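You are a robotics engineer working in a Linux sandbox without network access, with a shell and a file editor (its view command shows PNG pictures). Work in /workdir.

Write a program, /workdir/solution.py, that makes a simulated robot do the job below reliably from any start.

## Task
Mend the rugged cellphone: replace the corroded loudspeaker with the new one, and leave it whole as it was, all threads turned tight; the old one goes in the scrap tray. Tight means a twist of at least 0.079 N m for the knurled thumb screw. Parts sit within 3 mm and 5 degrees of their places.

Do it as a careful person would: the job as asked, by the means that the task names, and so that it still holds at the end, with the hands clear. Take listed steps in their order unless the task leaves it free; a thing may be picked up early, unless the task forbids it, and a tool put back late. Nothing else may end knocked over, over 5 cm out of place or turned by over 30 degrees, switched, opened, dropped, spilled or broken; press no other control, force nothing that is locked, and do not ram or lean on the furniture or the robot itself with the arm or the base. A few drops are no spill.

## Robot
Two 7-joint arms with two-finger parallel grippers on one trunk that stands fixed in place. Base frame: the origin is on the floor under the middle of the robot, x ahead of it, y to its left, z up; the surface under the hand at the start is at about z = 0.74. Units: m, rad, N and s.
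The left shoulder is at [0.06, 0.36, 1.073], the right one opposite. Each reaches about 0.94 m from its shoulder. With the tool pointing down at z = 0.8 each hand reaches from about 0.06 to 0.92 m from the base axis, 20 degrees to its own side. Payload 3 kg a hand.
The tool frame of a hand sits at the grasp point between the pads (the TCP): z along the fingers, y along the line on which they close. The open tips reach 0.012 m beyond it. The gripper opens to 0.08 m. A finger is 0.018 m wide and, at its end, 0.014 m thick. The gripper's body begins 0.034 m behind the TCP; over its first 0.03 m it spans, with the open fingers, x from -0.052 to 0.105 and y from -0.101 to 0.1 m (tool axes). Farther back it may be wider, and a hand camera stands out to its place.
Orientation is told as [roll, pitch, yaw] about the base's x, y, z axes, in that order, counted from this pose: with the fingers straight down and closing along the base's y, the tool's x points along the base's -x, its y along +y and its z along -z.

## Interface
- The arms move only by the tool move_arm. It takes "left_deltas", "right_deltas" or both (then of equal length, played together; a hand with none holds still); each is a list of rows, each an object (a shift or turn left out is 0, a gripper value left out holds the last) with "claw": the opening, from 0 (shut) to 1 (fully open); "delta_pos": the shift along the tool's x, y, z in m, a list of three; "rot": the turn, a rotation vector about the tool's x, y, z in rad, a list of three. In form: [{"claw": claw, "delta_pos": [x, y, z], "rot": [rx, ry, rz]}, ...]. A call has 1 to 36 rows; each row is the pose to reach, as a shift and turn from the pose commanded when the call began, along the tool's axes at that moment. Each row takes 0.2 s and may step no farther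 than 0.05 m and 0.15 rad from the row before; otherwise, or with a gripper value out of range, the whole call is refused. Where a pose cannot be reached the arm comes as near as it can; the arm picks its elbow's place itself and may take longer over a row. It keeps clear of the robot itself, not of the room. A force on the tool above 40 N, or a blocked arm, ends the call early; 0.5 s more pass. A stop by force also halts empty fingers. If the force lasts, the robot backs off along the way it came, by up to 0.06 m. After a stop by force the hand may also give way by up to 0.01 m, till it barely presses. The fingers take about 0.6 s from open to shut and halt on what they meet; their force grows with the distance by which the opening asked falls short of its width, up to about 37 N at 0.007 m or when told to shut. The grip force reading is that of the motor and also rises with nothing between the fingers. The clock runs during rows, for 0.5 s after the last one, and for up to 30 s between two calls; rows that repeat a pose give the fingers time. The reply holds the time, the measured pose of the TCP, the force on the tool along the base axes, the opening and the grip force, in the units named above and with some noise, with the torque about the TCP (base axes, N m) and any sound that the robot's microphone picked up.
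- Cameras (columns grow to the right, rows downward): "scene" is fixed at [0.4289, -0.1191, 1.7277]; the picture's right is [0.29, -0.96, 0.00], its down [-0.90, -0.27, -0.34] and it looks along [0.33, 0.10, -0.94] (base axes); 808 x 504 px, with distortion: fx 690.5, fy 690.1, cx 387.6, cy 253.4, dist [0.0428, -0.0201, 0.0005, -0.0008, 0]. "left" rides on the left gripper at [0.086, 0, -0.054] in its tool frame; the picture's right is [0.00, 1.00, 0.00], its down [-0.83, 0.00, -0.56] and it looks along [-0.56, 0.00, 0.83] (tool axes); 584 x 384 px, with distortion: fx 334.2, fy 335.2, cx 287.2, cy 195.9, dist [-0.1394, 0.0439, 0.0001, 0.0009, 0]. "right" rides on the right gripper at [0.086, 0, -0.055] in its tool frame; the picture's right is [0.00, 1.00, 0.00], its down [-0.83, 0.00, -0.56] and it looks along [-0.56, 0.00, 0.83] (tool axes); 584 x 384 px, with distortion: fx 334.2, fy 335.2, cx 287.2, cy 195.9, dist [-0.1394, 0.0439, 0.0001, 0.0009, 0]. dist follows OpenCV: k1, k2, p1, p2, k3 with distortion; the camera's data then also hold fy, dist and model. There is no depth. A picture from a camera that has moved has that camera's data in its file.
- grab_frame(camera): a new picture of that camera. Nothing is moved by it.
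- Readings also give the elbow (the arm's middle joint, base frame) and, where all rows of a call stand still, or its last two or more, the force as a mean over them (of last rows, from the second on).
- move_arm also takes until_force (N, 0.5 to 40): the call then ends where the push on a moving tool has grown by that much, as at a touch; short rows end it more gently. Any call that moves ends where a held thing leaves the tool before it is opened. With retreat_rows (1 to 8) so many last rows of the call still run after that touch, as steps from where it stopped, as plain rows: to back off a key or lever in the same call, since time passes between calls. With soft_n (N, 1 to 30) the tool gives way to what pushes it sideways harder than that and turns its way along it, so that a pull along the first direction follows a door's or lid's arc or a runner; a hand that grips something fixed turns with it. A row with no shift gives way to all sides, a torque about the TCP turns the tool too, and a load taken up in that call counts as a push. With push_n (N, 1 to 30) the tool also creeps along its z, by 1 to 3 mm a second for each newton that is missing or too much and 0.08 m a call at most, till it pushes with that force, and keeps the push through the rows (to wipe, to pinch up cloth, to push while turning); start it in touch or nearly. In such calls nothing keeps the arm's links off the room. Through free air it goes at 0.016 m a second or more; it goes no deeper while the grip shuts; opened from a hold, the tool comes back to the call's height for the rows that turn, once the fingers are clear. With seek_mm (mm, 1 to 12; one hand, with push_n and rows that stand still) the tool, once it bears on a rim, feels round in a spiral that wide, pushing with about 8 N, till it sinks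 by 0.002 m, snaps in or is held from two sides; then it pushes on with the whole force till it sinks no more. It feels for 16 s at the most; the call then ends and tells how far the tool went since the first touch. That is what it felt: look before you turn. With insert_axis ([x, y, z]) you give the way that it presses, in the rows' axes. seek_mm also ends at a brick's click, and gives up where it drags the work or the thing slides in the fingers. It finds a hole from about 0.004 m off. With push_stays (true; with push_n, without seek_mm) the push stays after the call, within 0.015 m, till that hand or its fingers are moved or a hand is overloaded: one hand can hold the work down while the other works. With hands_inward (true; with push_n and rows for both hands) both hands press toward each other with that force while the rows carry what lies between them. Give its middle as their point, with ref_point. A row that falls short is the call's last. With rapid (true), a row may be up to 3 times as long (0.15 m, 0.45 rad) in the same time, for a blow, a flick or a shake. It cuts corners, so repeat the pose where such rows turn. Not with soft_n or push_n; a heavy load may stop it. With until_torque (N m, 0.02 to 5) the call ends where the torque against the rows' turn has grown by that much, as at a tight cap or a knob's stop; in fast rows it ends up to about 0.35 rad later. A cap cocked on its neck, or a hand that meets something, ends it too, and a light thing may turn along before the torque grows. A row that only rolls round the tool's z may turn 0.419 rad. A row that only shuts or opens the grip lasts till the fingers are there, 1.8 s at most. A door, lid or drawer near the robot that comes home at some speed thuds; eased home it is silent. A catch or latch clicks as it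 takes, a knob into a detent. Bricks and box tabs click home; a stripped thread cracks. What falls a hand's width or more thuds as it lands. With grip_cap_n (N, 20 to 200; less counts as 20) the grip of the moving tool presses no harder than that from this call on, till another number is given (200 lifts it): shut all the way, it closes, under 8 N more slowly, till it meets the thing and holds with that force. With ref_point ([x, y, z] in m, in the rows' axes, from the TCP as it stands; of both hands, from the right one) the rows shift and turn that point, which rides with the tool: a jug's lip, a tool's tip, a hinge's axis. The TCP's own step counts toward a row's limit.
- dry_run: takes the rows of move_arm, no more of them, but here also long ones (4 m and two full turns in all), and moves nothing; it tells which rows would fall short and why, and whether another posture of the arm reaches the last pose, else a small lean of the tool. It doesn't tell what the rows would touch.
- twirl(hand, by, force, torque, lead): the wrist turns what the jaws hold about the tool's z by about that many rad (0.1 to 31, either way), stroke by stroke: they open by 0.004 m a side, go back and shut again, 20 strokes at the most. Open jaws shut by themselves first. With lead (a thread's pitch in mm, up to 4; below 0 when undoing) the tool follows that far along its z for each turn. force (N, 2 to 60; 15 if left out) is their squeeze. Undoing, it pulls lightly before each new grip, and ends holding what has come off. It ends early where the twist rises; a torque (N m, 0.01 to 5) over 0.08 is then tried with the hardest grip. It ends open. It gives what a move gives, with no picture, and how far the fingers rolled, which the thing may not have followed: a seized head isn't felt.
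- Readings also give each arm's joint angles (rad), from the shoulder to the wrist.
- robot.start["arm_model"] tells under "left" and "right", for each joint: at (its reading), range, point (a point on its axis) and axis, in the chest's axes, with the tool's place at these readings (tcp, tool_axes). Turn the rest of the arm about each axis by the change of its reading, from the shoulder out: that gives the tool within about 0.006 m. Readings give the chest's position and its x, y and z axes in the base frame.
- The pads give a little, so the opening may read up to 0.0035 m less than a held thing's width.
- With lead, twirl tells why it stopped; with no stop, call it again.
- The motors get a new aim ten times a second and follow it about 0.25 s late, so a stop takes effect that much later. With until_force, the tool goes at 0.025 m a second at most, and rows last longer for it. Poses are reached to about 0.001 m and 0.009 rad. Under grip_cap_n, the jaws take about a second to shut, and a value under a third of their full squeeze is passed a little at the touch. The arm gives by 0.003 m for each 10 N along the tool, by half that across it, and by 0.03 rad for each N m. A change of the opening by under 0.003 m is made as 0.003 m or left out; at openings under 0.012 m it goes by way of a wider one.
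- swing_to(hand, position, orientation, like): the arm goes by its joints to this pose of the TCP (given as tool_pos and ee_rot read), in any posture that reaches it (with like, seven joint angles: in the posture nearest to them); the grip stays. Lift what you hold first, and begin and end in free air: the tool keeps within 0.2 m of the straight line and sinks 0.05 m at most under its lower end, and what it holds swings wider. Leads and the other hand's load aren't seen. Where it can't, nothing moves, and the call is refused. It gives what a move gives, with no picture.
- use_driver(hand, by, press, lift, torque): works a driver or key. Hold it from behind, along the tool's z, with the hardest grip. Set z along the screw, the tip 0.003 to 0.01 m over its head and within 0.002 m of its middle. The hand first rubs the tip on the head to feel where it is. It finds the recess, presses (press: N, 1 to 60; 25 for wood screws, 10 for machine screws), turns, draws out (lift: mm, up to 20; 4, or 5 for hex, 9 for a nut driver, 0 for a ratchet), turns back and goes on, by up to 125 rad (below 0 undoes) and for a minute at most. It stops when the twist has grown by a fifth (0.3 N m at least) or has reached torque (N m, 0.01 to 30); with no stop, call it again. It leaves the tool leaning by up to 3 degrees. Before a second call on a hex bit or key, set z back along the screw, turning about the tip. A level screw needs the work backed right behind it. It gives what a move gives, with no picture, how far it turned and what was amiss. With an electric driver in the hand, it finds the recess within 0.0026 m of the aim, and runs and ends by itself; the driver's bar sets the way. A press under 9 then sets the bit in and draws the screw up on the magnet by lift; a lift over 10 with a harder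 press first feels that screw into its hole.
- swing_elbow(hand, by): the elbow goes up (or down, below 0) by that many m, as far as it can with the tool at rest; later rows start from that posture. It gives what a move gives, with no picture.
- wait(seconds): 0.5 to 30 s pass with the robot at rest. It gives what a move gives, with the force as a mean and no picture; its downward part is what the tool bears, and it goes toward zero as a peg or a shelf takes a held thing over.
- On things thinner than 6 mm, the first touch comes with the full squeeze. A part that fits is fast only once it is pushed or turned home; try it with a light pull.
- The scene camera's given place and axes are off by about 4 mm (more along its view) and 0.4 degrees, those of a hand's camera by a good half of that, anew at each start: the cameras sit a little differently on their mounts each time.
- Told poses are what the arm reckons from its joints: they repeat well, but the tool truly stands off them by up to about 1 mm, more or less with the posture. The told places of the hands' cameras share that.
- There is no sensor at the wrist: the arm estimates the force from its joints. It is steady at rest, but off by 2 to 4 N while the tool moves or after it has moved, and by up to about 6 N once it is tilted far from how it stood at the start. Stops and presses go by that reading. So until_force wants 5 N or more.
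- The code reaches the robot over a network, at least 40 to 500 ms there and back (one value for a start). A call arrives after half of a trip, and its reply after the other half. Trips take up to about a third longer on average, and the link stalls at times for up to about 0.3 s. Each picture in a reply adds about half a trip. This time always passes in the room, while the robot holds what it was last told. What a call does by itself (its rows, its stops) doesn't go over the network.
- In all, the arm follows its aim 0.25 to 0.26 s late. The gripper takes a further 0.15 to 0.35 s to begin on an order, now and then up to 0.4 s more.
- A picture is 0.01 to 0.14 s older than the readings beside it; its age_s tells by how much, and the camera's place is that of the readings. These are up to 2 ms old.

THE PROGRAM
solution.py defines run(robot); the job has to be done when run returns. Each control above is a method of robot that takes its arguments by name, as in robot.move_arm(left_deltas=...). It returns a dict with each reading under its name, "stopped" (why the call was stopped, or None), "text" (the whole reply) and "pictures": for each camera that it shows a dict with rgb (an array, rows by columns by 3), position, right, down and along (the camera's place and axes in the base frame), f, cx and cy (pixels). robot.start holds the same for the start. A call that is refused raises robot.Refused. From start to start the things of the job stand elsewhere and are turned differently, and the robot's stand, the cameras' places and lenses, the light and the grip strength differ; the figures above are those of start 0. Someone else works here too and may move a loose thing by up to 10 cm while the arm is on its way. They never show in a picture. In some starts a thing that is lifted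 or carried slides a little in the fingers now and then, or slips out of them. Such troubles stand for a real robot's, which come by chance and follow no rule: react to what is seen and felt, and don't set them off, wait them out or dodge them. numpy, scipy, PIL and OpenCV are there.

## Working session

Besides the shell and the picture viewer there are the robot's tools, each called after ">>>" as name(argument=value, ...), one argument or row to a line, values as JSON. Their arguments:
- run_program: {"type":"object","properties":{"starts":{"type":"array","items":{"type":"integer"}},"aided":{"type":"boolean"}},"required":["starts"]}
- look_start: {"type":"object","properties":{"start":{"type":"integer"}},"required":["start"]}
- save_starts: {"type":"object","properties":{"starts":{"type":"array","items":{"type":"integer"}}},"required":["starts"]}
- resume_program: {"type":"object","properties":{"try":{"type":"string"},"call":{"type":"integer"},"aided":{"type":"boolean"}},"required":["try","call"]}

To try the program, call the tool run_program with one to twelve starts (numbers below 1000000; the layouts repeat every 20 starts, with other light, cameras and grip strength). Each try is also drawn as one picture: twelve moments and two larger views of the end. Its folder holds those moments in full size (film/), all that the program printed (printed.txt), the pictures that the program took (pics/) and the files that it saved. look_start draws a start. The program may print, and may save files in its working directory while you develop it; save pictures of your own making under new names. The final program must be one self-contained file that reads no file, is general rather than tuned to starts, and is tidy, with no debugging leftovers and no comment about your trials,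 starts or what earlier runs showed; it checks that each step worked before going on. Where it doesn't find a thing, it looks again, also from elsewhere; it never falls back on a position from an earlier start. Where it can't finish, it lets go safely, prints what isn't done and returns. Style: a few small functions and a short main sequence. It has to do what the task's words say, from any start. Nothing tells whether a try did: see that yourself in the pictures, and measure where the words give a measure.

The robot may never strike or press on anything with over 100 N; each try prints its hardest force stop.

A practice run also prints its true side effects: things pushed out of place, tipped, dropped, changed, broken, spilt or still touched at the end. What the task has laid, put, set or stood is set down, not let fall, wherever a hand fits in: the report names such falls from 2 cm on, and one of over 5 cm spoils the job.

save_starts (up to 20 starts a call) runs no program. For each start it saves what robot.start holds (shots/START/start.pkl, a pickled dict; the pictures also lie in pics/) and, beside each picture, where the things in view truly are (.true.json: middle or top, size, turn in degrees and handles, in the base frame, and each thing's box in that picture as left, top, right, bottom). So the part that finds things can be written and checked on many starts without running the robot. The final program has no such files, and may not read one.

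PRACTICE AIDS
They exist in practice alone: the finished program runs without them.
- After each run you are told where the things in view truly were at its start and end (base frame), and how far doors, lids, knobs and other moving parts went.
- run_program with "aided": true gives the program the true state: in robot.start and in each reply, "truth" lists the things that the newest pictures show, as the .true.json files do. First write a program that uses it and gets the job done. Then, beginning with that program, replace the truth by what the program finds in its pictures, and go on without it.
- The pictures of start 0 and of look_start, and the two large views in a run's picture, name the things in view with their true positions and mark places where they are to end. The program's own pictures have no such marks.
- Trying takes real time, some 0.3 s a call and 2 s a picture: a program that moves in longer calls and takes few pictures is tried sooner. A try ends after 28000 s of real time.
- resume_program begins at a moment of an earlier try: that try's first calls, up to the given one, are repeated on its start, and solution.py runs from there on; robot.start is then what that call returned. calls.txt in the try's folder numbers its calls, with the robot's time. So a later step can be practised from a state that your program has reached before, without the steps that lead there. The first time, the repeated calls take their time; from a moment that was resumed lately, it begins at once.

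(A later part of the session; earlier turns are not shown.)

>>> run_program(
  starts=[60,61,62,63,64,65,66,67,75,76,77,78],
  aided=true,
)

```text
start 60: the program ran to its end; ended at 721 s after 202 calls; force stops 0; side effects: none; picture: runs/025_start60/film.png
truly, at the start (base frame, m): new loudspeaker middle [0.803, -0.219, 0.755], turned -98.0 degrees; yellow rear shell middle [0.708, 0.01, 0.771], turned -90.0 degrees; knurled thumb screw middle [0.708, 0.065, 0.782], turned -90.0 degrees; knurled thumb screw middle [0.708, -0.045, 0.782], turned -90.0 degrees; scrap tray top [0.638, -0.23, 0.744], turned -90.0 degrees; scrap tray middle [0.638, -0.23, 0.751], turned -90.0 degrees; spare part rest middle [0.803, -0.219, 0.746], turned -98.0 degrees; screw stand middle [0.788, 0.21, 0.746], turned -90.0 degrees; rugged cellphone middle [0.708, 0.01, 0.766], turned -90.0 degrees
truly, at the end (base frame, m): new loudspeaker middle [0.773, -0.174, 0.747], turned -46.0 degrees; grey inner frame middle [0.64, 0.101, 0.754], turned -87.0 degrees; blue battery middle [0.643, 0.034, 0.75], turned -89.0 degrees; yellow rear shell middle [0.592, 0.007, 0.75], turned -90.0 degrees; knurled thumb screw middle [0.707, 0.122, 0.749], turned 164.0 degrees; knurled thumb screw middle [0.739, 0.14, 0.748], turned -97.0 degrees; corroded loudspeaker middle [0.732, -0.01, 0.767], turned -114.0 degrees; scrap tray top [0.638, -0.23, 0.744], turned -90.0 degrees; rugged cellphone middle [0.708, 0.01, 0.766], turned -90.0 degrees; scrap tray middle [0.638, -0.23, 0.751], turned -90.0 degrees; spare part rest middle [0.803, -0.219, 0.746], turned -98.0 degrees; leaflet middle [0.951, 0.093, 0.873], turned -94.0 degrees; screw stand middle [0.788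, 0.21, 0.746], turned -90.0 degrees
b screw [-19, -37, 749, -35.0, 0]; b screw [-31, -15, 748, -97.0, 90]; r shell [10, -2, 750, -91.0, 0]; battery [30, -42, 779, -96.0, 0]; r frame [24, -36, 754, -87.0, 13]; speaker [43, 56, 767, -114.0, 2]; speaker [32, -48, 747, -46.0, 19];

start 61: the program ran to its end; ended at 701 s after 194 calls; force stops 0; side effects: none; picture: runs/025_start61/film.png
truly, at the start (base frame, m): new loudspeaker middle [0.687, -0.163, 0.755], turned -75.0 degrees; yellow rear shell middle [0.658, 0.11, 0.771], turned -90.0 degrees; knurled thumb screw middle [0.658, 0.165, 0.782], turned -90.0 degrees; knurled thumb screw middle [0.658, 0.055, 0.782], turned -90.0 degrees; scrap tray top [0.619, -0.053, 0.744], turned -173.0 degrees; spare part rest middle [0.687, -0.163, 0.746], turned -75.0 degrees; scrap tray middle [0.619, -0.053, 0.751], turned -173.0 degrees; rugged cellphone middle [0.658, 0.11, 0.766], turned -90.0 degrees; screw stand middle [0.738, 0.31, 0.746], turned -90.0 degrees; leaflet middle [0.943, 0.007, 0.873], turned -86.0 degrees
truly, at the end (base frame, m): new loudspeaker middle [0.643, 0.003, 0.743], turned 102.0 degrees; grey inner frame middle [0.658, 0.215, 0.762], turned -88.0 degrees; blue battery middle [0.657, 0.263, 0.752], turned -89.0 degrees; yellow rear shell middle [0.541, 0.109, 0.75], turned -76.0 degrees; knurled thumb screw middle [0.796, 0.19, 0.746], turned 38.0 degrees; corroded loudspeaker middle [0.584, -0.057, 0.754], turned -144.0 degrees; scrap tray top [0.619, -0.054, 0.744], turned -173.0 degrees; rugged cellphone middle [0.658, 0.11, 0.766], turned -90.0 degrees; scrap tray middle [0.619, -0.054, 0.751], turned -173.0 degrees; screw stand middle [0.738, 0.31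, 0.746], turned -90.0 degrees; spare part rest middle [0.687, -0.163, 0.746], turned -75.0 degrees; leaflet middle [0.943, 0.007, 0.873], turned -86.0 degrees
b screw [-11, -22, 761, -2.0, 0]; b screw [-36, -23, 761, -2.0, 0]; r shell [-11, 0, 750, -76.0, 180]; battery [-1, -67, 777, -90.0, 5]; r frame [-1, -46, 762, -88.0, 24]; speaker [3, 2, 754, 11.0, 90]; speaker [20, -61, 743, 102.0, 180];

start 62: the program ran to its end; ended at 539 s after 141 calls; force stops 0; side effects: rugged body was pushed out of place; picture: runs/025_start62/film.png
truly, at the start (base frame, m): new loudspeaker middle [0.62, -0.175, 0.755], turned -82.0 degrees; yellow rear shell middle [0.558, 0.01, 0.771], turned -90.0 degrees; knurled thumb screw middle [0.558, 0.065, 0.782], turned -90.0 degrees; knurled thumb screw middle [0.558, -0.045, 0.782], turned -90.0 degrees; scrap tray top [0.488, -0.23, 0.744], turned -90.0 degrees; rugged cellphone middle [0.558, 0.01, 0.766], turned -90.0 degrees; leaflet middle [0.818, 0.089, 0.873], turned -79.0 degrees; screw stand middle [0.638, 0.21, 0.746], turned -90.0 degrees; scrap tray middle [0.488, -0.23, 0.751], turned -90.0 degrees; spare part rest middle [0.62, -0.175, 0.746], turned -82.0 degrees
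truly, at the end (base frame, m): new loudspeaker middle [0.62, -0.175, 0.755], turned -82.0 degrees; yellow rear shell middle [0.499, 0.003, 0.769], turned -90.0 degrees; knurled thumb screw middle [0.558, 0.086, 0.76], turned 152.0 degrees; knurled thumb screw middle [0.494, -0.052, 0.781], turned -29.0 degrees; scrap tray top [0.488, -0.23, 0.744], turned -90.0 degrees; scrap tray middle [0.488, -0.23, 0.751], turned -90.0 degrees; rugged cellphone middle [0.502, 0.003, 0.765], turned -90.0 degrees; spare part rest middle [0.62, -0.175, 0.746], turned -82.0 degrees; screw stand middle [0.638, 0.21, 0.746], turned -90.0 degrees; leaflet middle [0.818, 0.089, 0.873], turned -79.0 degrees
b screw [-20, -17, 760, 152.0, 93]; b screw [-20, 67, 760, 152.0, 93]; r shell [51, -6, 769, -90.0, 25];

start 63: the program ran to its end; ended at 690 s after 193 calls; force stops 0; side effects: none; picture: runs/025_start63/film.png
truly, at the start (base frame, m): new loudspeaker middle [0.648, -0.125, 0.755], turned -96.0 degrees; yellow rear shell middle [0.608, 0.16, 0.771], turned -90.0 degrees; knurled thumb screw middle [0.608, 0.215, 0.782], turned -90.0 degrees; knurled thumb screw middle [0.608, 0.105, 0.782], turned -90.0 degrees; scrap tray top [0.549, -0.005, 0.744], turned 158.0 degrees; spare part rest middle [0.648, -0.125, 0.746], turned -96.0 degrees; scrap tray middle [0.549, -0.005, 0.751], turned 158.0 degrees; screw stand middle [0.688, 0.36, 0.746], turned -90.0 degrees; rugged cellphone middle [0.608, 0.16, 0.766], turned -90.0 degrees; leaflet middle [0.894, 0.053, 0.873], turned -78.0 degrees
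truly, at the end (base frame, m): new loudspeaker middle [0.617, -0.026, 0.743], turned -95.0 degrees; grey inner frame middle [0.565, 0.217, 0.767], turned -89.0 degrees; blue battery middle [0.593, 0.262, 0.752], turned -90.0 degrees; yellow rear shell middle [0.516, 0.161, 0.75], turned -90.0 degrees; knurled thumb screw middle [0.642, 0.275, 0.749], turned -31.0 degrees; knurled thumb screw middle [0.534, 0.168, 0.769], turned -29.0 degrees; corroded loudspeaker middle [0.538, 0.024, 0.747], turned -95.0 degrees; scrap tray top [0.549, -0.005, 0.744], turned 158.0 degrees; scrap tray middle [0.549, -0.005, 0.751], turned 158.0 degrees; rugged cellphone middle [0.608, 0.16, 0.766], turned -90.0 degrees; spare part rest middle [0.648, -0.125, 0.746], turned -96.0 degrees; leaflet middle [0.894, 0.053, 0.873], turned -78.0 degrees; module board middle [0.603, -0.625, 0.746], turned -90.0 degrees; screw stand middle [0.688, 0.36, 0.746], turned -90.0 degrees
b screw [-16, -28, 749, -31.0, 0]; b screw [-11, -28, 790, -28.0, 180]; r shell [32, 1, 750, -90.0, 0]; battery [2, -42, 752, -90.0, 18]; r frame [32, -45, 767, -89.0, 8]; speaker [23, 14, 747, -95.0, 180]; speaker [15, -48, 743, -95.0, 0];

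start 64: the program ran to its end; ended at 674 s after 193 calls; force stops 0; side effects: none; picture: runs/025_start64/film.png
truly, at the start (base frame, m): new loudspeaker middle [0.694, -0.059, 0.755], turned -105.0 degrees; yellow rear shell middle [0.608, 0.11, 0.771], turned -90.0 degrees; knurled thumb screw middle [0.608, 0.165, 0.782], turned -90.0 degrees; knurled thumb screw middle [0.608, 0.055, 0.782], turned -90.0 degrees; scrap tray top [0.538, -0.13, 0.744], turned -90.0 degrees; screw stand middle [0.688, 0.31, 0.746], turned -90.0 degrees; scrap tray middle [0.538, -0.13, 0.751], turned -90.0 degrees; rugged cellphone middle [0.608, 0.11, 0.766], turned -90.0 degrees; spare part rest middle [0.694, -0.059, 0.746], turned -105.0 degrees; leaflet middle [0.897, 0.101, 0.873], turned -82.0 degrees
truly, at the end (base frame, m): new loudspeaker middle [0.669, -0.033, 0.748], turned -103.0 degrees; grey inner frame middle [0.546, 0.165, 0.751], turned -88.0 degrees; blue battery middle [0.6, 0.214, 0.752], turned -84.0 degrees; yellow rear shell middle [0.496, 0.109, 0.75], turned -87.0 degrees; knurled thumb screw middle [0.639, 0.224, 0.749], turned -31.0 degrees; knurled thumb screw middle [0.67, 0.25, 0.748], turned -23.0 degrees; corroded loudspeaker middle [0.558, -0.044, 0.743], turned -25.0 degrees; scrap tray top [0.538, -0.13, 0.744], turned -90.0 degrees; rugged cellphone middle [0.608, 0.11, 0.766], turned -90.0 degrees; spare part rest middle [0.694, -0.059, 0.746], turned -105.0 degrees; scrap tray middle [0.538, -0.13, 0.751], turned -90.0 degrees; leaflet middle [0.897, 0.101, 0.873], turned -82.0 degrees; screw stand middle [0.688, 0.31, 0.746], turned -90.0 degrees; module board middle [0.603, -0.675, 0.746], turned -90.0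 degrees
b screw [-15, -26, 749, -31.0, 3]; b screw [-12, -43, 748, -23.0, 90]; r shell [-4, -1, 750, -89.0, 180]; battery [3, 12, 752, -84.0, 16]; r frame [10, -47, 751, -88.0, 18]; speaker [14, 34, 743, -25.0, 0]; speaker [39, -44, 748, -103.0, 0];

start 65: the program ran to its end; ended at 724 s after 193 calls; force stops 0; side effects: none; picture: runs/025_start65/film.png
truly, at the start (base frame, m): new loudspeaker middle [0.628, -0.072, 0.755], turned -86.0 degrees; yellow rear shell middle [0.658, 0.06, 0.771], turned -90.0 degrees; knurled thumb screw middle [0.658, 0.115, 0.782], turned -90.0 degrees; knurled thumb screw middle [0.658, 0.005, 0.782], turned -90.0 degrees; scrap tray top [0.588, -0.18, 0.744], turned -90.0 degrees; scrap tray middle [0.588, -0.18, 0.751], turned -90.0 degrees; screw stand middle [0.738, 0.26, 0.746], turned -90.0 degrees; spare part rest middle [0.628, -0.072, 0.746], turned -86.0 degrees; rugged cellphone middle [0.658, 0.06, 0.766], turned -90.0 degrees; leaflet middle [0.948, -0.068, 0.873], turned -86.0 degrees
truly, at the end (base frame, m): new loudspeaker middle [0.624, -0.027, 0.755], turned -88.0 degrees; grey inner frame middle [0.576, 0.184, 0.743], turned -90.0 degrees; blue battery middle [0.658, 0.206, 0.744], turned -90.0 degrees; yellow rear shell middle [0.534, 0.06, 0.75], turned -90.0 degrees; knurled thumb screw middle [0.719, 0.166, 0.746], turned -131.0 degrees; knurled thumb screw middle [0.729, 0.255, 0.751], turned -170.0 degrees; corroded loudspeaker middle [0.59, -0.075, 0.748], turned -95.0 degrees; scrap tray top [0.588, -0.18, 0.744], turned -90.0 degrees; rugged cellphone middle [0.658, 0.06, 0.766], turned -90.0 degrees; spare part rest middle [0.628, -0.072, 0.746], turned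 -86.0 degrees; scrap tray middle [0.588, -0.18, 0.751], turned -90.0 degrees; screw stand middle [0.738, 0.26, 0.746], turned -90.0 degrees; leaflet middle [0.948, -0.068, 0.873], turned -86.0 degrees
b screw [37, 8, 746, -131.0, 57]; b screw [-11, -5, 751, -170.0, 90]; r shell [0, 0, 750, -90.0, 0]; battery [0, 2, 744, -90.0, 0]; r frame [5, -8, 743, -90.0, 0]; speaker [-9, 110, 748, -95.0, 163]; speaker [4, -42, 755, -88.0, 0];

start 66: the program ran to its end; ended at 700 s after 180 calls; force stops 1, the hardest at 40 N; side effects: none; picture: runs/025_start66/film.png
truly, at the start (base frame, m): new loudspeaker middle [0.666, -0.048, 0.755], turned -55.0 degrees; yellow rear shell middle [0.608, 0.11, 0.771], turned -90.0 degrees; knurled thumb screw middle [0.608, 0.165, 0.782], turned -90.0 degrees; knurled thumb screw middle [0.608, 0.055, 0.782], turned -90.0 degrees; scrap tray top [0.538, -0.037, 0.744], turned 11.0 degrees; screw stand middle [0.688, 0.31, 0.746], turned -90.0 degrees; rugged cellphone middle [0.608, 0.11, 0.766], turned -90.0 degrees; spare part rest middle [0.666, -0.048, 0.746], turned -55.0 degrees; scrap tray middle [0.538, -0.037, 0.751], turned 11.0 degrees; leaflet middle [0.882, 0.107, 0.873], turned -94.0 degrees
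truly, at the end (base frame, m): new loudspeaker middle [0.666, -0.048, 0.755], turned -55.0 degrees; grey inner frame middle [0.608, 0.11, 0.771], turned -90.0 degrees; blue battery middle [0.604, 0.145, 0.781], turned -90.0 degrees; yellow rear shell middle [0.489, 0.117, 0.75], turned -105.0 degrees; knurled thumb screw middle [0.643, 0.239, 0.748], turned -176.0 degrees; knurled thumb screw middle [0.723, 0.176, 0.749], turned 153.0 degrees; scrap tray top [0.538, -0.037, 0.744], turned 11.0 degrees; leaflet middle [0.884, 0.108, 0.873], turned -94.0 degrees; screw stand middle [0.688, 0.31, 0.746], turned -90.0 degrees; rugged cellphone middle [0.608, 0.11, 0.766], turned -90.0 degrees; spare part rest middle [0.666, -0.048, 0.746], turned -55.0 degrees; scrap tray middle [0.538, -0.037, 0.751], turned 11.0 degrees; module board middle [0.603, -0.675, 0.746], turned -90.0 degrees; glass film carton middle [1.008, 0.57, 0.765], turned -93.0 degrees
b screw [-13, -10, 748, -176.0, 90]; b screw [-13, 32, 748, -176.0, 90]; r shell [-13, 8, 750, -105.0, 180]; battery [5, -54, 781, -90.0, 11];

start 67: the program ran to its end; ended at 731 s after 193 calls; force stops 0; side effects: none; picture: runs/025_start67/film.png
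truly, at the start (base frame, m): new loudspeaker middle [0.518, -0.182, 0.755], turned -75.0 degrees; yellow rear shell middle [0.558, 0.11, 0.771], turned -90.0 degrees; knurled thumb screw middle [0.558, 0.165, 0.782], turned -90.0 degrees; knurled thumb screw middle [0.558, 0.055, 0.782], turned -90.0 degrees; scrap tray top [0.513, -0.048, 0.744], turned -167.0 degrees; spare part rest middle [0.518, -0.182, 0.746], turned -75.0 degrees; rugged cellphone middle [0.558, 0.11, 0.766], turned -90.0 degrees; screw stand middle [0.638, 0.31, 0.746], turned -90.0 degrees; scrap tray middle [0.513, -0.048, 0.751], turned -167.0 degrees; leaflet middle [0.852, 0.096, 0.873], turned -106.0 degrees
truly, at the end (base frame, m): new loudspeaker middle [0.536, -0.15, 0.748], turned 150.0 degrees; grey inner frame middle [0.491, 0.217, 0.754], turned -90.0 degrees; blue battery middle [0.557, 0.254, 0.744], turned -90.0 degrees; yellow rear shell middle [0.47, 0.11, 0.75], turned -91.0 degrees; knurled thumb screw middle [0.668, 0.295, 0.749], turned -54.0 degrees; knurled thumb screw middle [0.602, 0.192, 0.761], turned -52.0 degrees; corroded loudspeaker middle [0.511, 0.009, 0.743], turned -73.0 degrees; scrap tray top [0.513, -0.048, 0.744], turned -167.0 degrees; scrap tray middle [0.513, -0.048, 0.751], turned -167.0 degrees; rugged cellphone middle [0.558, 0.11, 0.766], turned -90.0 degrees; spare part rest middle [0.518, -0.182, 0.746], turned -75.0 degrees; module board middle [0.553, -0.675, 0.746], turned -90.0 degrees; leaflet middle [0.852, 0.096, 0.873], turned -106.0 degrees; screw stand middle [0.638, 0.31, 0.746], turned -90.0 degrees
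b screw [29, -16, 749, -54.0, 180]; b screw [-15, -51, 761, -52.0, 0]; r shell [36, 0, 750, -91.0, 0]; battery [-1, -4, 744, -90.0, 0]; r frame [16, -29, 754, -90.0, 13]; speaker [26, 51, 743, -73.0, 0]; speaker [18, -100, 748, 150.0, 180];

start 75: the program ran to its end; ended at 733 s after 215 calls; force stops 0; side effects: none; picture: runs/025_start75/film.png
truly, at the start (base frame, m): new loudspeaker middle [0.72, 0.048, 0.755], turned -85.0 degrees; yellow rear shell middle [0.658, 0.21, 0.771], turned -90.0 degrees; knurled thumb screw middle [0.658, 0.265, 0.782], turned -90.0 degrees; knurled thumb screw middle [0.658, 0.155, 0.782], turned -90.0 degrees; scrap tray top [0.613, 0.042, 0.744], turned -98.0 degrees; rugged cellphone middle [0.658, 0.21, 0.766], turned -90.0 degrees; scrap tray middle [0.613, 0.042, 0.751], turned -98.0 degrees; spare part rest middle [0.72, 0.048, 0.746], turned -85.0 degrees; screw stand middle [0.738, 0.41, 0.746], turned -90.0 degrees
truly, at the end (base frame, m): new loudspeaker middle [0.72, 0.048, 0.755], turned -85.0 degrees; grey inner frame middle [0.652, 0.217, 0.777], turned -90.0 degrees; blue battery middle [0.642, 0.299, 0.757], turned -132.0 degrees; yellow rear shell middle [0.528, 0.209, 0.75], turned -90.0 degrees; knurled thumb screw middle [0.717, 0.374, 0.747], turned 108.0 degrees; knurled thumb screw middle [0.782, 0.229, 0.749], turned 126.0 degrees; scrap tray top [0.613, 0.042, 0.744], turned -98.0 degrees; scrap tray middle [0.613, 0.042, 0.751], turned -98.0 degrees; rugged cellphone middle [0.658, 0.21, 0.766], turned -90.0 degrees; spare part rest middle [0.72, 0.048, 0.746], turned -85.0 degrees; leaflet middle [0.917, 0.252, 0.873], turned -78.0 degrees; screw stand middle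 [0.738, 0.41, 0.746], turned -90.0 degrees; module board middle [0.653, -0.575, 0.746], turned -90.0 degrees
b screw [-14, -21, 747, 108.0, 43]; b screw [11, 68, 747, 108.0, 43]; r shell [-24, -1, 750, -90.0, 180]; battery [2, -39, 757, -131.0, 23]; r frame [38, -60, 777, -90.0, 7];

start 76: the program ran to its end; ended at 710 s after 194 calls; force stops 0; side effects: none; picture: runs/025_start76/film.png
truly, at the start (base frame, m): new loudspeaker middle [0.732, -0.062, 0.755], turned -85.0 degrees; yellow rear shell middle [0.658, 0.06, 0.771], turned -90.0 degrees; knurled thumb screw middle [0.658, 0.115, 0.782], turned -90.0 degrees; knurled thumb screw middle [0.658, 0.005, 0.782], turned -90.0 degrees; scrap tray top [0.588, -0.18, 0.744], turned -90.0 degrees; rugged cellphone middle [0.658, 0.06, 0.766], turned -90.0 degrees; scrap tray middle [0.588, -0.18, 0.751], turned -90.0 degrees; screw stand middle [0.738, 0.26, 0.746], turned -90.0 degrees; spare part rest middle [0.732, -0.062, 0.746], turned -85.0 degrees
truly, at the end (base frame, m): new loudspeaker middle [0.606, 0.005, 0.753], turned 136.0 degrees; grey inner frame middle [0.615, 0.095, 0.763], turned -87.0 degrees; blue battery middle [0.645, 0.152, 0.756], turned -121.0 degrees; yellow rear shell middle [0.565, 0.063, 0.75], turned -87.0 degrees; knurled thumb screw middle [0.684, 0.157, 0.749], turned -21.0 degrees; knurled thumb screw middle [0.715, 0.113, 0.749], turned -130.0 degrees; corroded loudspeaker middle [0.605, 0.049, 0.756], turned 178.0 degrees; scrap tray top [0.588, -0.18, 0.744], turned -90.0 degrees; rugged cellphone middle [0.658, 0.06, 0.766], turned -90.0 degrees; spare part rest middle [0.732, -0.062, 0.746], turned -85.0 degrees; scrap tray middle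 [0.588, -0.18, 0.751], turned -90.0 degrees; screw stand middle [0.738, 0.26, 0.746], turned -90.0 degrees; leaflet middle [0.943, 0.051, 0.873], turned -79.0 degrees
b screw [-12, -25, 749, -21.0, 0]; b screw [-25, -11, 749, -21.0, 0]; r shell [-2, 4, 750, -88.0, 0]; battery [-7, -21, 756, -122.0, 22]; r frame [13, -49, 764, -87.0, 29]; speaker [-27, 77, 757, 179.0, 150]; speaker [-12, -27, 753, 136.0, 42];

start 77: the program ran to its end; ended at 638 s after 155 calls; force stops 0; side effects: none; picture: runs/025_start77/film.png
truly, at the start (base frame, m): new loudspeaker middle [0.633, -0.158, 0.755], turned -89.0 degrees; yellow rear shell middle [0.608, 0.11, 0.771], turned -90.0 degrees; knurled thumb screw middle [0.608, 0.165, 0.782], turned -90.0 degrees; knurled thumb screw middle [0.608, 0.055, 0.782], turned -90.0 degrees; scrap tray top [0.538, -0.13, 0.744], turned -90.0 degrees; scrap tray middle [0.538, -0.13, 0.751], turned -90.0 degrees; spare part rest middle [0.633, -0.158, 0.746], turned -89.0 degrees; screw stand middle [0.688, 0.31, 0.746], turned -90.0 degrees; rugged cellphone middle [0.608, 0.11, 0.766], turned -90.0 degrees; leaflet middle [0.881, 0.172, 0.873], turned -100.0 degrees
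truly, at the end (base frame, m): new loudspeaker middle [0.633, -0.158, 0.755], turned -89.0 degrees; grey inner frame middle [0.609, 0.11, 0.771], turned -90.0 degrees; blue battery middle [0.609, 0.111, 0.775], turned -90.0 degrees; yellow rear shell middle [0.548, 0.108, 0.759], turned -89.0 degrees; knurled thumb screw middle [0.635, 0.215, 0.749], turned -28.0 degrees; knurled thumb screw middle [0.678, 0.317, 0.751], turned -106.0 degrees; scrap tray top [0.538, -0.13, 0.744], turned -90.0 degrees; rugged cellphone middle [0.608, 0.11, 0.766], turned -90.0 degrees; screw stand middle [0.688, 0.31, 0.746], turned -90.0 degrees; scrap tray middle [0.538, -0.13, 0.751], turned -90.0 degrees; leaflet middle [0.881, 0.172, 0.873], turned -100.0 degrees; spare part rest middle [0.633, -0.158, 0.746], turned -89.0 degrees; module board middle [0.603, -0.675, 0.746], turned -90.0 degrees
b screw [-16, -27, 749, -28.0, 0]; b screw [-11, 7, 751, -106.0, 90]; r shell [45, -2, 759, -89.0, 20];

start 78: the program ran to its end; ended at 701 s after 195 calls; force stops 0; side effects: none; picture: runs/025_start78/film.png
truly, at the start (base frame, m): new loudspeaker middle [0.784, 0.036, 0.755], turned -95.0 degrees; yellow rear shell middle [0.708, 0.16, 0.771], turned -90.0 degrees; knurled thumb screw middle [0.708, 0.215, 0.782], turned -90.0 degrees; knurled thumb screw middle [0.708, 0.105, 0.782], turned -90.0 degrees; scrap tray top [0.67, 0.012, 0.744], turned 80.0 degrees; rugged cellphone middle [0.708, 0.16, 0.766], turned -90.0 degrees; scrap tray middle [0.67, 0.012, 0.751], turned 80.0 degrees; screw stand middle [0.788, 0.36, 0.746], turned -90.0 degrees; spare part rest middle [0.784, 0.036, 0.746], turned -95.0 degrees
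truly, at the end (base frame, m): new loudspeaker middle [0.572, 0.045, 0.743], turned -91.0 degrees; grey inner frame middle [0.632, 0.238, 0.761], turned -92.0 degrees; blue battery middle [0.67, 0.285, 0.744], turned -90.0 degrees; yellow rear shell middle [0.625, 0.16, 0.75], turned -90.0 degrees; knurled thumb screw middle [0.732, 0.277, 0.748], turned 12.0 degrees; knurled thumb screw middle [0.852, 0.353, 0.748], turned -15.0 degrees; corroded loudspeaker middle [0.693, 0.027, 0.747], turned 45.0 degrees; scrap tray top [0.67, 0.012, 0.744], turned 80.0 degrees; scrap tray middle [0.67, 0.012, 0.751], turned 80.0 degrees; rugged cellphone middle [0.708, 0.16, 0.766], turned -90.0 degrees; spare part rest middle [0.784, 0.036, 0.746], turned -95.0 degrees; screw stand middle [0.788, 0.36, 0.746], turned -90.0 degrees; module board middle [0.703, -0.625, 0.746], turned -90.0 degrees
b screw [-14, -7, 748, 12.0, 90]; b screw [62, -6, 748, -15.0, 90]; r shell [41, 0, 750, -90.0, 0]; battery [6, -18, 744, -90.0, 0]; r frame [34, -35, 761, -92.0, 12]; speaker [20, 27, 747, 45.0, 0]; speaker [-4, 0, 743, -91.0, 0];
```

```bash
cd /workdir; wc -l dev/sol.py; sed -n 1,380p dev/sol.py
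```

```text
737 dev/sol.py
"""Replace the loudspeaker of a rugged cellphone, looking with the two hand cameras.

Poses are 4x4 matrices in the base frame. A part's pose lies in the middle of its top face,
z up, x along the phone; a hand's pose is its TCP, z up along the fingers, y across the jaws.
"""
from collections import namedtuple
from itertools import chain

import cv2
import numpy as np
from scipy.spatial.transform import Rotation

MM = 0.001
TABLE = 0.74
TIPS = 0.0125      # from the TCP to the ends of the fingers
CLEAR = 0.055      # above the table: over everything that lies on it, bar the leaflet
REACH = 0.79       # from the shoulder, with the fingers straight down
ALONG = -np.pi / 2  # the yaw at which the phone is first looked for
PITCH = 0.8        # of the thumb screws, in mm
TIGHT = 0.079      # N m
THREAD = 0.0042    # the way of a thumb screw from resting on its thread to tight
SMALL = 0.03       # a load narrower than this doesn't block the camera's view
TRIES = 4
FLIP = np.diag([-1.0, 1.0, -1.0, 1.0])


class Stuck(Exception):
    """A step can't be finished."""


class Slipped(Exception):
    """The held part has left the fingers."""


# ---------------------------------------------------------------- geometry

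def pose(x=0.0, y=0.0, z=0.0, yaw=0.0, pitch=0.0, roll=0.0):
    m = np.eye(4)
    m[:3, :3] = Rotation.from_euler('xyz', [roll, pitch, yaw]).as_matrix()
    m[:3, 3] = x, y, z
    return m


def numbers(m):
    return np.r_[m[:3, 3], Rotation.from_matrix(m[:3, :3]).as_euler('xyz')[::-1]]


def nudge(m, step):
    """The pose shifted by step[:3] and turned by step[3:], in its own axes."""
    change = np.eye(4)
    change[:3, :3] = Rotation.from_rotvec(step[3:]).as_matrix()
    change[:3, 3] = step[:3]
    return m @ change


def offset(a, b):
    """The step that nudges a to b."""
    change = np.linalg.inv(a) @ b
    return np.r_[change[:3, 3], Rotation.from_matrix(change[:3, :3]).as_rotvec()]


def place(at, points):
    return points @ at[:3, :3].T + at[:3, 3]


def raised(m, by):
    return pose(z=by) @ m


def at_height(m, z):
    return raised(m, z - m[2, 3])


def level(m):
    return pose(*numbers(m)[:4])


def apart(a, b):
    return np.linalg.norm(a[:2, 3] - b[:2, 3])


def wrap(angle, period=2 * np.pi):
    return (angle + period / 2) % period - period / 2


# ---------------------------------------------------------------- what the parts look like

LIGHT = np.array([1.0, 0.0, 0.0])
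DARK = -np.array([0.5, 0.7, 0.0])
GOLD = np.array([0.7, 0.0, -0.7])
RED = np.array([0.7, -0.7, 0.0])
RUST = np.array([0.9, -0.5, 0.0])
STEEL = np.array([0.2, -0.2, 0.8])


def spaced(count):
    count = int(round(count))
    return (np.arange(count) + 0.5) / max(count, 1) * 2 - 1


def edge(tone, long, wide, corner=0.0, x=0.0, y=0.0, z=0.0, foot=None, gap=2.0, keep=None):
    """Points round a rounded rectangle (mm), as rows of: place, inward normal, change of colour
    on going in, and height of the foot of its wall."""
    half = [long / 2 - corner, wide / 2 - corner]
    rows = []
    for side in range(4):
        c, s = np.cos(side * np.pi / 2), np.sin(side * np.pi / 2)
        out, along = half[side % 2], half[1 - side % 2]
        local = [(out + corner, t * along, 0.0) for t in spaced(2 * along / gap)]
        local += [(out + corner * np.cos(t), along + corner * np.sin(t), t)
                  for t in (spaced(corner * np.pi / 2 / gap) + 1) * np.pi / 4]
        rows += [(x + c * u - s * v, y + s * u + c * v, t + side * np.pi / 2) for u, v, t in local]
    return np.array([[u * MM, v * MM, z * MM, -np.cos(t), -np.sin(t), 0, *tone, (z if foot is None else foot) * MM]
                     for u, v, t in rows if keep is None or keep(u, v)])


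def ring(tone, size, **where):
    return edge(tone, size, size, size / 2, gap=size / 5, **where)


# height: of the top over the foot; least: the share of its edges that has to be seen;
# twin: the turn after which it looks the same; width: between the jaws; rise: of the TCP over the top in a grip
Part = namedtuple('Part', 'name model height least twin width rise', defaults=(2 * np.pi, 0.0, 0.0))

SHELL = Part('rear shell', np.vstack(
    [edge(DARK, 33.9, 39.9, 4, x=-6), ring(DARK, 10.7, x=-35), edge(GOLD, 127.2, 57.2, 9, foot=-20, gap=8)]
    + [edge(DARK, 1.65, 22, x=x, gap=5.4) for x in (21, 25, 29, 33, 37)]), 0.020, 0.6, width=0.058, rise=-0.002)
BATTERY = Part('battery', np.vstack(
    [edge(LIGHT, 44.3, 35.35, x=4.2)] + [edge(GOLD, 5.8, 5.15, x=-23.7, y=y, keep=lambda u, v: u > -26)
                                         for y in (-8, 0, 8)]), 0.008, 0.7, width=0.038, rise=0.006)
FRAME = Part('inner frame', np.vstack(
    [edge(LIGHT, 94.7, 46.8, gap=2.5, keep=lambda u, v: abs(u) > 34), ring(DARK, 4.4, x=-40.7),
     edge(GOLD, 6, 24, x=-30.9, z=4, foot=0, gap=1.5, keep=lambda u, v: u < -31.4)]
    + [edge(DARK, 1.1, 18, x=x, gap=6) for x in (34.6, 37.1)]), 0.002, 0.6, width=0.047, rise=0.010)
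NEW = Part('new loudspeaker', np.vstack(
    [edge(DARK, 12.9, 19.8, 3, z=-1, gap=1.2), edge(LIGHT, 7.4, 12.1, 1.7, z=-1, gap=1.2)]),
    0.007, 0.7, np.pi, 0.028, 0.009)
OLD = NEW._replace(name='corroded loudspeaker', model=edge(RUST, 20, 28, 2, z=-1, gap=1.2), least=0.6)
SCRAP = OLD._replace(model=edge(-RED, 20, 28, 2, z=-1, foot=-7, gap=1.2), least=0.55)
SCREW = Part('thumb screw', ring(STEEL, 16.2, z=-0.6), 0.010, 0.7, 0.001, 0.016, 0.0035)
TIP = SCREW._replace(model=edge(DARK, 3.2, 3.2, 1.6, z=-18, gap=0.5, keep=lambda u, v: u < 0.2))
POSTS = Part('open phone', np.vstack([ring(GOLD, 9.45, x=x) for x in (-55.3, 55.3)]), 0.0385, 0.7, np.pi)
POCKET = Part('speaker pocket', np.vstack(
    [edge(GOLD, 3.4, 5.4, y=y, gap=1) for y in (-6, 6)] + [edge(DARK, 23.2, 31.4, z=3, foot=0)]), 0.021, 0.65, np.pi)
STAND = Part('screw stand', edge(DARK, 35.8, 89.7, foot=-2, gap=3), 0.002, 0.75, np.pi)
TRAY = Part('scrap tray', edge(RED, 85.5, 111, 8, z=-2, foot=-18.5, gap=5), 0.022, 0.55, np.pi)
REST = Part('spare part rest', edge(LIGHT, 70, 70, 8, gap=4), 0.003, 0.75, np.pi / 2)

# how far a fit may move a pose (m, rad): lying flat, flat at any height, lying anyhow, between the jaws
FLAT = np.array([1, 1, 1e-6, 1e-5, 1e-5, 1])
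LEVEL = np.array([1, 1, 0.003, 1e-5, 1e-5, 1])
LOOSE = np.array([1, 1, 0.005, 0.05, 0.05, 1])
HELD = np.array([0.005, 0.001, 0.002, 0.005, 0.02, 0.01])
SIDEWAYS = np.array([0.005, 0.002, 1e-6, 1e-5, 1e-5, 1e-5])


# ---------------------------------------------------------------- seeing

class Look:
    """One picture of a hand camera."""

    def __init__(self, picture, hand, mount):
        self.lens, self.hand, self.camera = picture, hand, hand @ mount
        self.rgb = cv2.GaussianBlur(picture['rgb'].astype(np.float32), (0, 0), 0.6)

    def pixels(self, points, camera=None):
        camera = self.camera if camera is None else camera
        ahead = (points - camera[:3, 3]) @ camera[:3, :3]
        x, y = (np.clip(ahead[..., k] / np.maximum(ahead[..., 2], MM), -2, 2) for k in (0, 1))
        k1, k2, p1, p2, k3 = self.lens['dist']
        r = x * x + y * y
        grow = 1 + r * (k1 + r * (k2 + r * k3))
        u = x * grow + 2 * p1 * x * y + p2 * (r + 2 * x * x)
        v = y * grow + 2 * p2 * x * y + p1 * (r + 2 * y * y)
        return np.stack([self.lens['f'] * u + self.lens['cx'], self.lens['fy'] * v + self.lens['cy']], -1)

    def inside(self, uv):
        return np.all((uv > 3) & (uv < np.array(self.rgb.shape[1::-1]) - 4), -1)

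    def colours(self, uv, rgb=None):
        return cv2.remap(self.rgb if rgb is None else rgb, uv.astype(np.float32), None, cv2.INTER_CUBIC,
                         borderMode=cv2.BORDER_REPLICATE)

    def pixel_size(self, at):
        return np.linalg.norm(self.camera[:3, 3] - at[:3, 3]) / self.lens['f']

    def top_view(self, at, cells, cell):
        """The plane of a pose seen from above (rows along its x), and which cells are in the picture."""
        x, y = np.mgrid[-cells:cells + 1, -cells:cells + 1] * cell
        uv = self.pixels(place(at, np.dstack([x, y, 0 * x])))
        soft = cv2.GaussianBlur(self.rgb, (0, 0), 0.5 * cell / self.pixel_size(at))
        return self.colours(uv, soft), self.inside(uv)

    def outline(self, model, at):
        """The model's points as the camera sees them: a wall that faces it ends at its foot."""
        points = model[:, :3].copy()
        eye = place(np.linalg.inv(at), self.camera[:3, 3])
        facing = np.sum((eye - points) * model[:, 3:6], 1) < 0
        points[facing, 2] = model[facing, 9]
        return points

    def edges(self, model, at, reach):
        """Pairs each point of the model with the best edge within so many pixels.
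        Gives the points, their edges' pixels and normals, and how many points are in the picture."""
        points = self.outline(model, at)
        uv = self.pixels(place(at, points))
        along = self.pixels(place(at, points + np.cross(model[:, 3:6], [0, 0, 1e-4]))) - uv
        inward = self.pixels(place(at, points + 1e-4 * model[:, 3:6])) - uv
        normal = along[:, ::-1] * [1, -1] / (np.linalg.norm(along, axis=1)[:, None] + 1e-9)
        normal *= np.sign(np.sum(normal * inward, 1))[:, None]
        steps = np.arange(-reach - 1, reach + 1.1, 0.5)
        colours = self.colours(uv[:, None] + steps[:, None] * normal[:, None])
        profile = np.einsum('nsc,nc->ns', colours, model[:, 6:9])
        slope = (profile[:, 2:] - profile[:, :-2]) / (colours.mean((1, 2))[:, None] + 15)
        peak = (slope[:, 1:-1] >= slope[:, 2:]) & (slope[:, 1:-1] > slope[:, :-2])
        best = np.argmax(slope[:, 1:-1] * peak / (1 + (steps[2:-2] / reach) ** 2), 1)
        each = np.arange(len(model))
        before, top, after = (slope[each, best + k] for k in range(3))
        shift = steps[best + 2] + 0.25 * (after - before) / np.maximum(2 * top - before - after, 1e-6)
        seen = self.inside(uv)
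        good = seen & peak[each, best] & (top > 0.04)
        return points[good], (uv + shift[:, None] * normal)[good], normal[good], seen.sum()

    def misses(self, edges, at, camera=None):
        points, uv, normal, _ = edges
        return np.sum((self.pixels(place(at, points), camera) - uv) * normal, 1)

    def match(self, part, at):
        """The share of the part's edges that the picture shows where they belong."""
        edges = self.edges(part.model, at, 2)
        return np.sum(np.abs(self.misses(edges, at)) < 1) / max(edges[3], 0.6 * len(part.model))


def solve(misses, step, give, reach):
    """Least squares that heeds stray edges little and keeps the step to about `give`."""
    for _ in range(3):
        miss = misses(step)
        weight = 1 / np.hypot(1, miss / max(0.4, reach / 4))
        slopes = np.array([misses(step + 1e-6 * unit) - miss for unit in np.eye(len(step))]) * 1e6
        step = step - np.linalg.lstsq(np.vstack([(slopes * weight).T, np.diag(1 / give)]),
                                      np.r_[miss * weight, step / give], rcond=None)[0]
    return step


def fit(looks, part, guess, give, reach=8):
    """Pulls the part's model onto the pictures' edges; gives its pose and how well it matches."""
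    step = np.zeros(6)
    for pixels in (reach, reach * 0.6, 3, 2):
        edges = [(look, look.edges(part.model, nudge(guess, step), pixels)) for look in looks]
        step = solve(lambda x: np.concatenate([look.misses(each, nudge(guess, x)) for look, each in edges]),
                     step, give, pixels)
    at = nudge(guess, step) @ pose(yaw=wrap(step[5], part.twin) - step[5])
    return at, np.mean([look.match(part, at) for look in looks])


def candidates(look, part, near, spread, turn, count=3):
    """The level poses within a distance and a turn of a pose at which the picture is most like the part."""
    size = np.linalg.norm(part.model[:, :2], axis=1).max()
    cell = max(size / 22, look.pixel_size(near), spread / 200)
    border = int(size / cell * 1.3) + 2
    top, seen = look.top_view(near, int(spread / cell) + border, cell)
    top = np.log(np.maximum(cv2.GaussianBlur(top, (0, 0), 0.7), 0) + 20)
    field = np.dstack(np.gradient(top, axis=(0, 1)))
    field *= seen[..., None] / (np.linalg.norm(field, axis=2, keepdims=True) + 0.05)
    eye = place(np.linalg.inv(near), look.camera[:3, 3])
    turn = min(turn, part.twin / 2)
    yaws = turn * spaced(max(1, 2 * turn * size / cell / 1.5))
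    best, best_yaw = -np.inf, 0.0
    for yaw in yaws:
        points = place(pose(yaw=yaw), look.outline(part.model, near @ pose(yaw=yaw)))
        points = eye + (points - eye) * (eye[2] / (eye[2] - points[:, 2:]))
        normals = place(pose(yaw=yaw), part.model[:, 3:6])[:, :2]
        stamp = np.zeros((2 * border + 1, 2 * border + 1, 6), np.float32)
        cells = np.clip(np.round(points[:, :2] / cell).astype(int) + border, 0, 2 * border)
        np.add.at(stamp, tuple(cells.T), (normals[:, :, None] * part.model[:, None, 6:9]).reshape(-1, 6))
        score = cv2.matchTemplate(field.astype(np.float32), stamp, cv2.TM_CCORR)
        best_yaw = np.where(score > best, yaw, best_yaw)
        best = np.maximum(score, best)
    for _ in range(count):
        row, column = np.unravel_index(np.argmax(best), best.shape)
        middle = len(best) // 2
        yield near @ pose((row - middle) * cell, (column - middle) * cell, 0, best_yaw[row, column]), cell
        cv2.circle(best, (int(column), int(row)), max(2, border // 3), -1e9, -1)


def search(look, part, near, spread, turn=np.pi):
    """The poses near a pose at which a picture shows the part, the likeliest first."""
    found = [fit([look], part, at, LEVEL, 3 + 2 * cell / look.pixel_size(at))
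             for at, cell in candidates(look, part, level(near), spread, turn)]
    found.append(fit([look], part, level(near), LEVEL))
    return [at for at, match in sorted(found, key=lambda each: -each[1]) if match > 0.45]


def free_spot(look, part, near, hands):
    """The nearest pose on bare table that leaves room for the part and the fingers."""
    cell, cells = 0.004, 80
    middle = pose(near[0, 3], near[1, 3], TABLE)
    top, seen = look.top_view(middle, cells, cell)
    tint = np.log(np.maximum(top, 0) + 10)
    tint -= np.median(tint[seen], 0)
    shade = tint.mean(2)
    bare = seen & (np.abs(tint - shade[..., None]).max(2) < 0.1) & (np.abs(shade) < 0.5)
    room = cv2.distanceTransform(np.pad(bare, 1).astype(np.uint8), cv2.DIST_L2, 5)[1:-1, 1:-1] * cell
    needed = max(np.abs(part.model[:, 0]).max(), part.width / 2 + 0.022) + 0.016
    steps = (np.argwhere(room > needed) - cells) * cell
    spots = [pose(*(near[:2, 3] + step), TABLE + part.height, numbers(near)[3])
             for step in sorted(steps, key=np.linalg.norm) if step[0] <= 0]
    for spot in spots:
        if all(hand.strain(spot) == 0 for hand in hands):
            return spot
    raise Stuck(f'there is no room to lay the {part.name} down')


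# ---------------------------------------------------------------- moving

class Hand:
    """One arm with its camera. Rows count from the pose last told, so that is kept as `aim`."""

    def __init__(self, robot, side):
        self.robot, self.side, self.sign, self.load = robot, side, {'left': 1, 'right': -1}[side], None
        self.read(robot.start)
        self.aim = self.at
        self.shoulder = np.add(robot.start['chest position'], robot.start['arm_model'][side]['point'][0])
        self.wrist_middle = np.mean(robot.start['arm_model'][side]['range'][6])
        picture, camera = robot.start['pictures'][side], np.eye(4)
        camera[:3] = np.transpose([picture[key] for key in ('right', 'down', 'along', 'position')])
        self.mount = nudge(np.eye(4), offset(self.at, camera))

    def read(self, reply):
        self.at = pose(*reply[self.side + '_tool_pos'], *reply[self.side + '_ee_rot'][::-1])
        self.width, self.stopped = reply[self.side + '_width'], reply['stopped']
        self.wrist, self.twist = reply[self.side + '_joint angles'][6], reply[self.side + '_torque'][2]

    def bearing(self, at):
        return np.arctan2(*(at[:3, 3] - self.shoulder)[1::-1])

    def strain(self, at):
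        """How far a place lies beyond reach with the fingers straight down."""
        return max(0.0, np.linalg.norm((at[:3, 3] - self.shoulder)[:2]) - REACH)

    def easy_yaw(self, at):
        """The yaw at which the wrist would stand in the middle of its range at that place."""
        return (numbers(self.aim)[3] - self.sign * (self.wrist - self.wrist_middle)
                + self.bearing(at) - self.bearing(self.aim))

    def facing(self, at):
        """The two wrists are mirror images: the right hand takes things the other way round."""
        return at if self.side == 'left' else at @ pose(yaw=np.pi)

    def leaning(self, at):
        """The pose with the fingers leaning outward as far as is needed to reach it."""
        out, lean = self.bearing(at), np.eye(4)
        lean[:3, 3] = at[:3, 3]
        return lean @ pose(yaw=out, pitch=-5 * self.strain(at)) @ pose(yaw=-out) @ np.linalg.inv(lean) @ at

    def over(self, at):
        """The pose high enough for the fingers and their load to pass over everything."""
        below = max(TIPS, self.load.rise + self.load.height if self.load else 0)
        return at_height(at, max(at[2, 3], TABLE + CLEAR + below))

    def play(self, path, opening=None, **options):
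        steps = [offset(self.aim @ FLIP, at @ FLIP).tolist() for at in path]
        rows = [dict(delta_pos=step[:3], rot=step[3:]) for step in steps]
        if opening is not None:
            rows[0]['claw'] = min(opening / 0.08, 1.0)
        self.read(self.robot.move_arm(**{self.side + '_deltas': rows}, **options))
        self.aim = self.at if self.stopped else path[-1]
        if self.load and (self.width < self.load.width - 0.005 or 'left the tool' in (self.stopped or '')):
            self.load = None
            raise Slipped

    def move(self, goal, opening=None, step=None, settle=0, **options):
        """Goes straight to a pose, turning the way round that the wrist allows."""
        step = step or (0.02 if self.load else 0.04)
        start, end, middle = numbers(self.aim), numbers(goal), self.easy_yaw(goal)
        end[3] = middle + wrap(end[3] - middle)
        rows = max(np.linalg.norm((end - start)[:3]) / step, np.linalg.norm((end - start)[3:]) / 0.12)
        path = [pose(*each) for each in np.linspace(start, end, int(rows) + 2)[1:]] + [goal] * settle
        for first in range(0, len(path), 25):
            self.play(path[first:first + 25], opening, **options)
```

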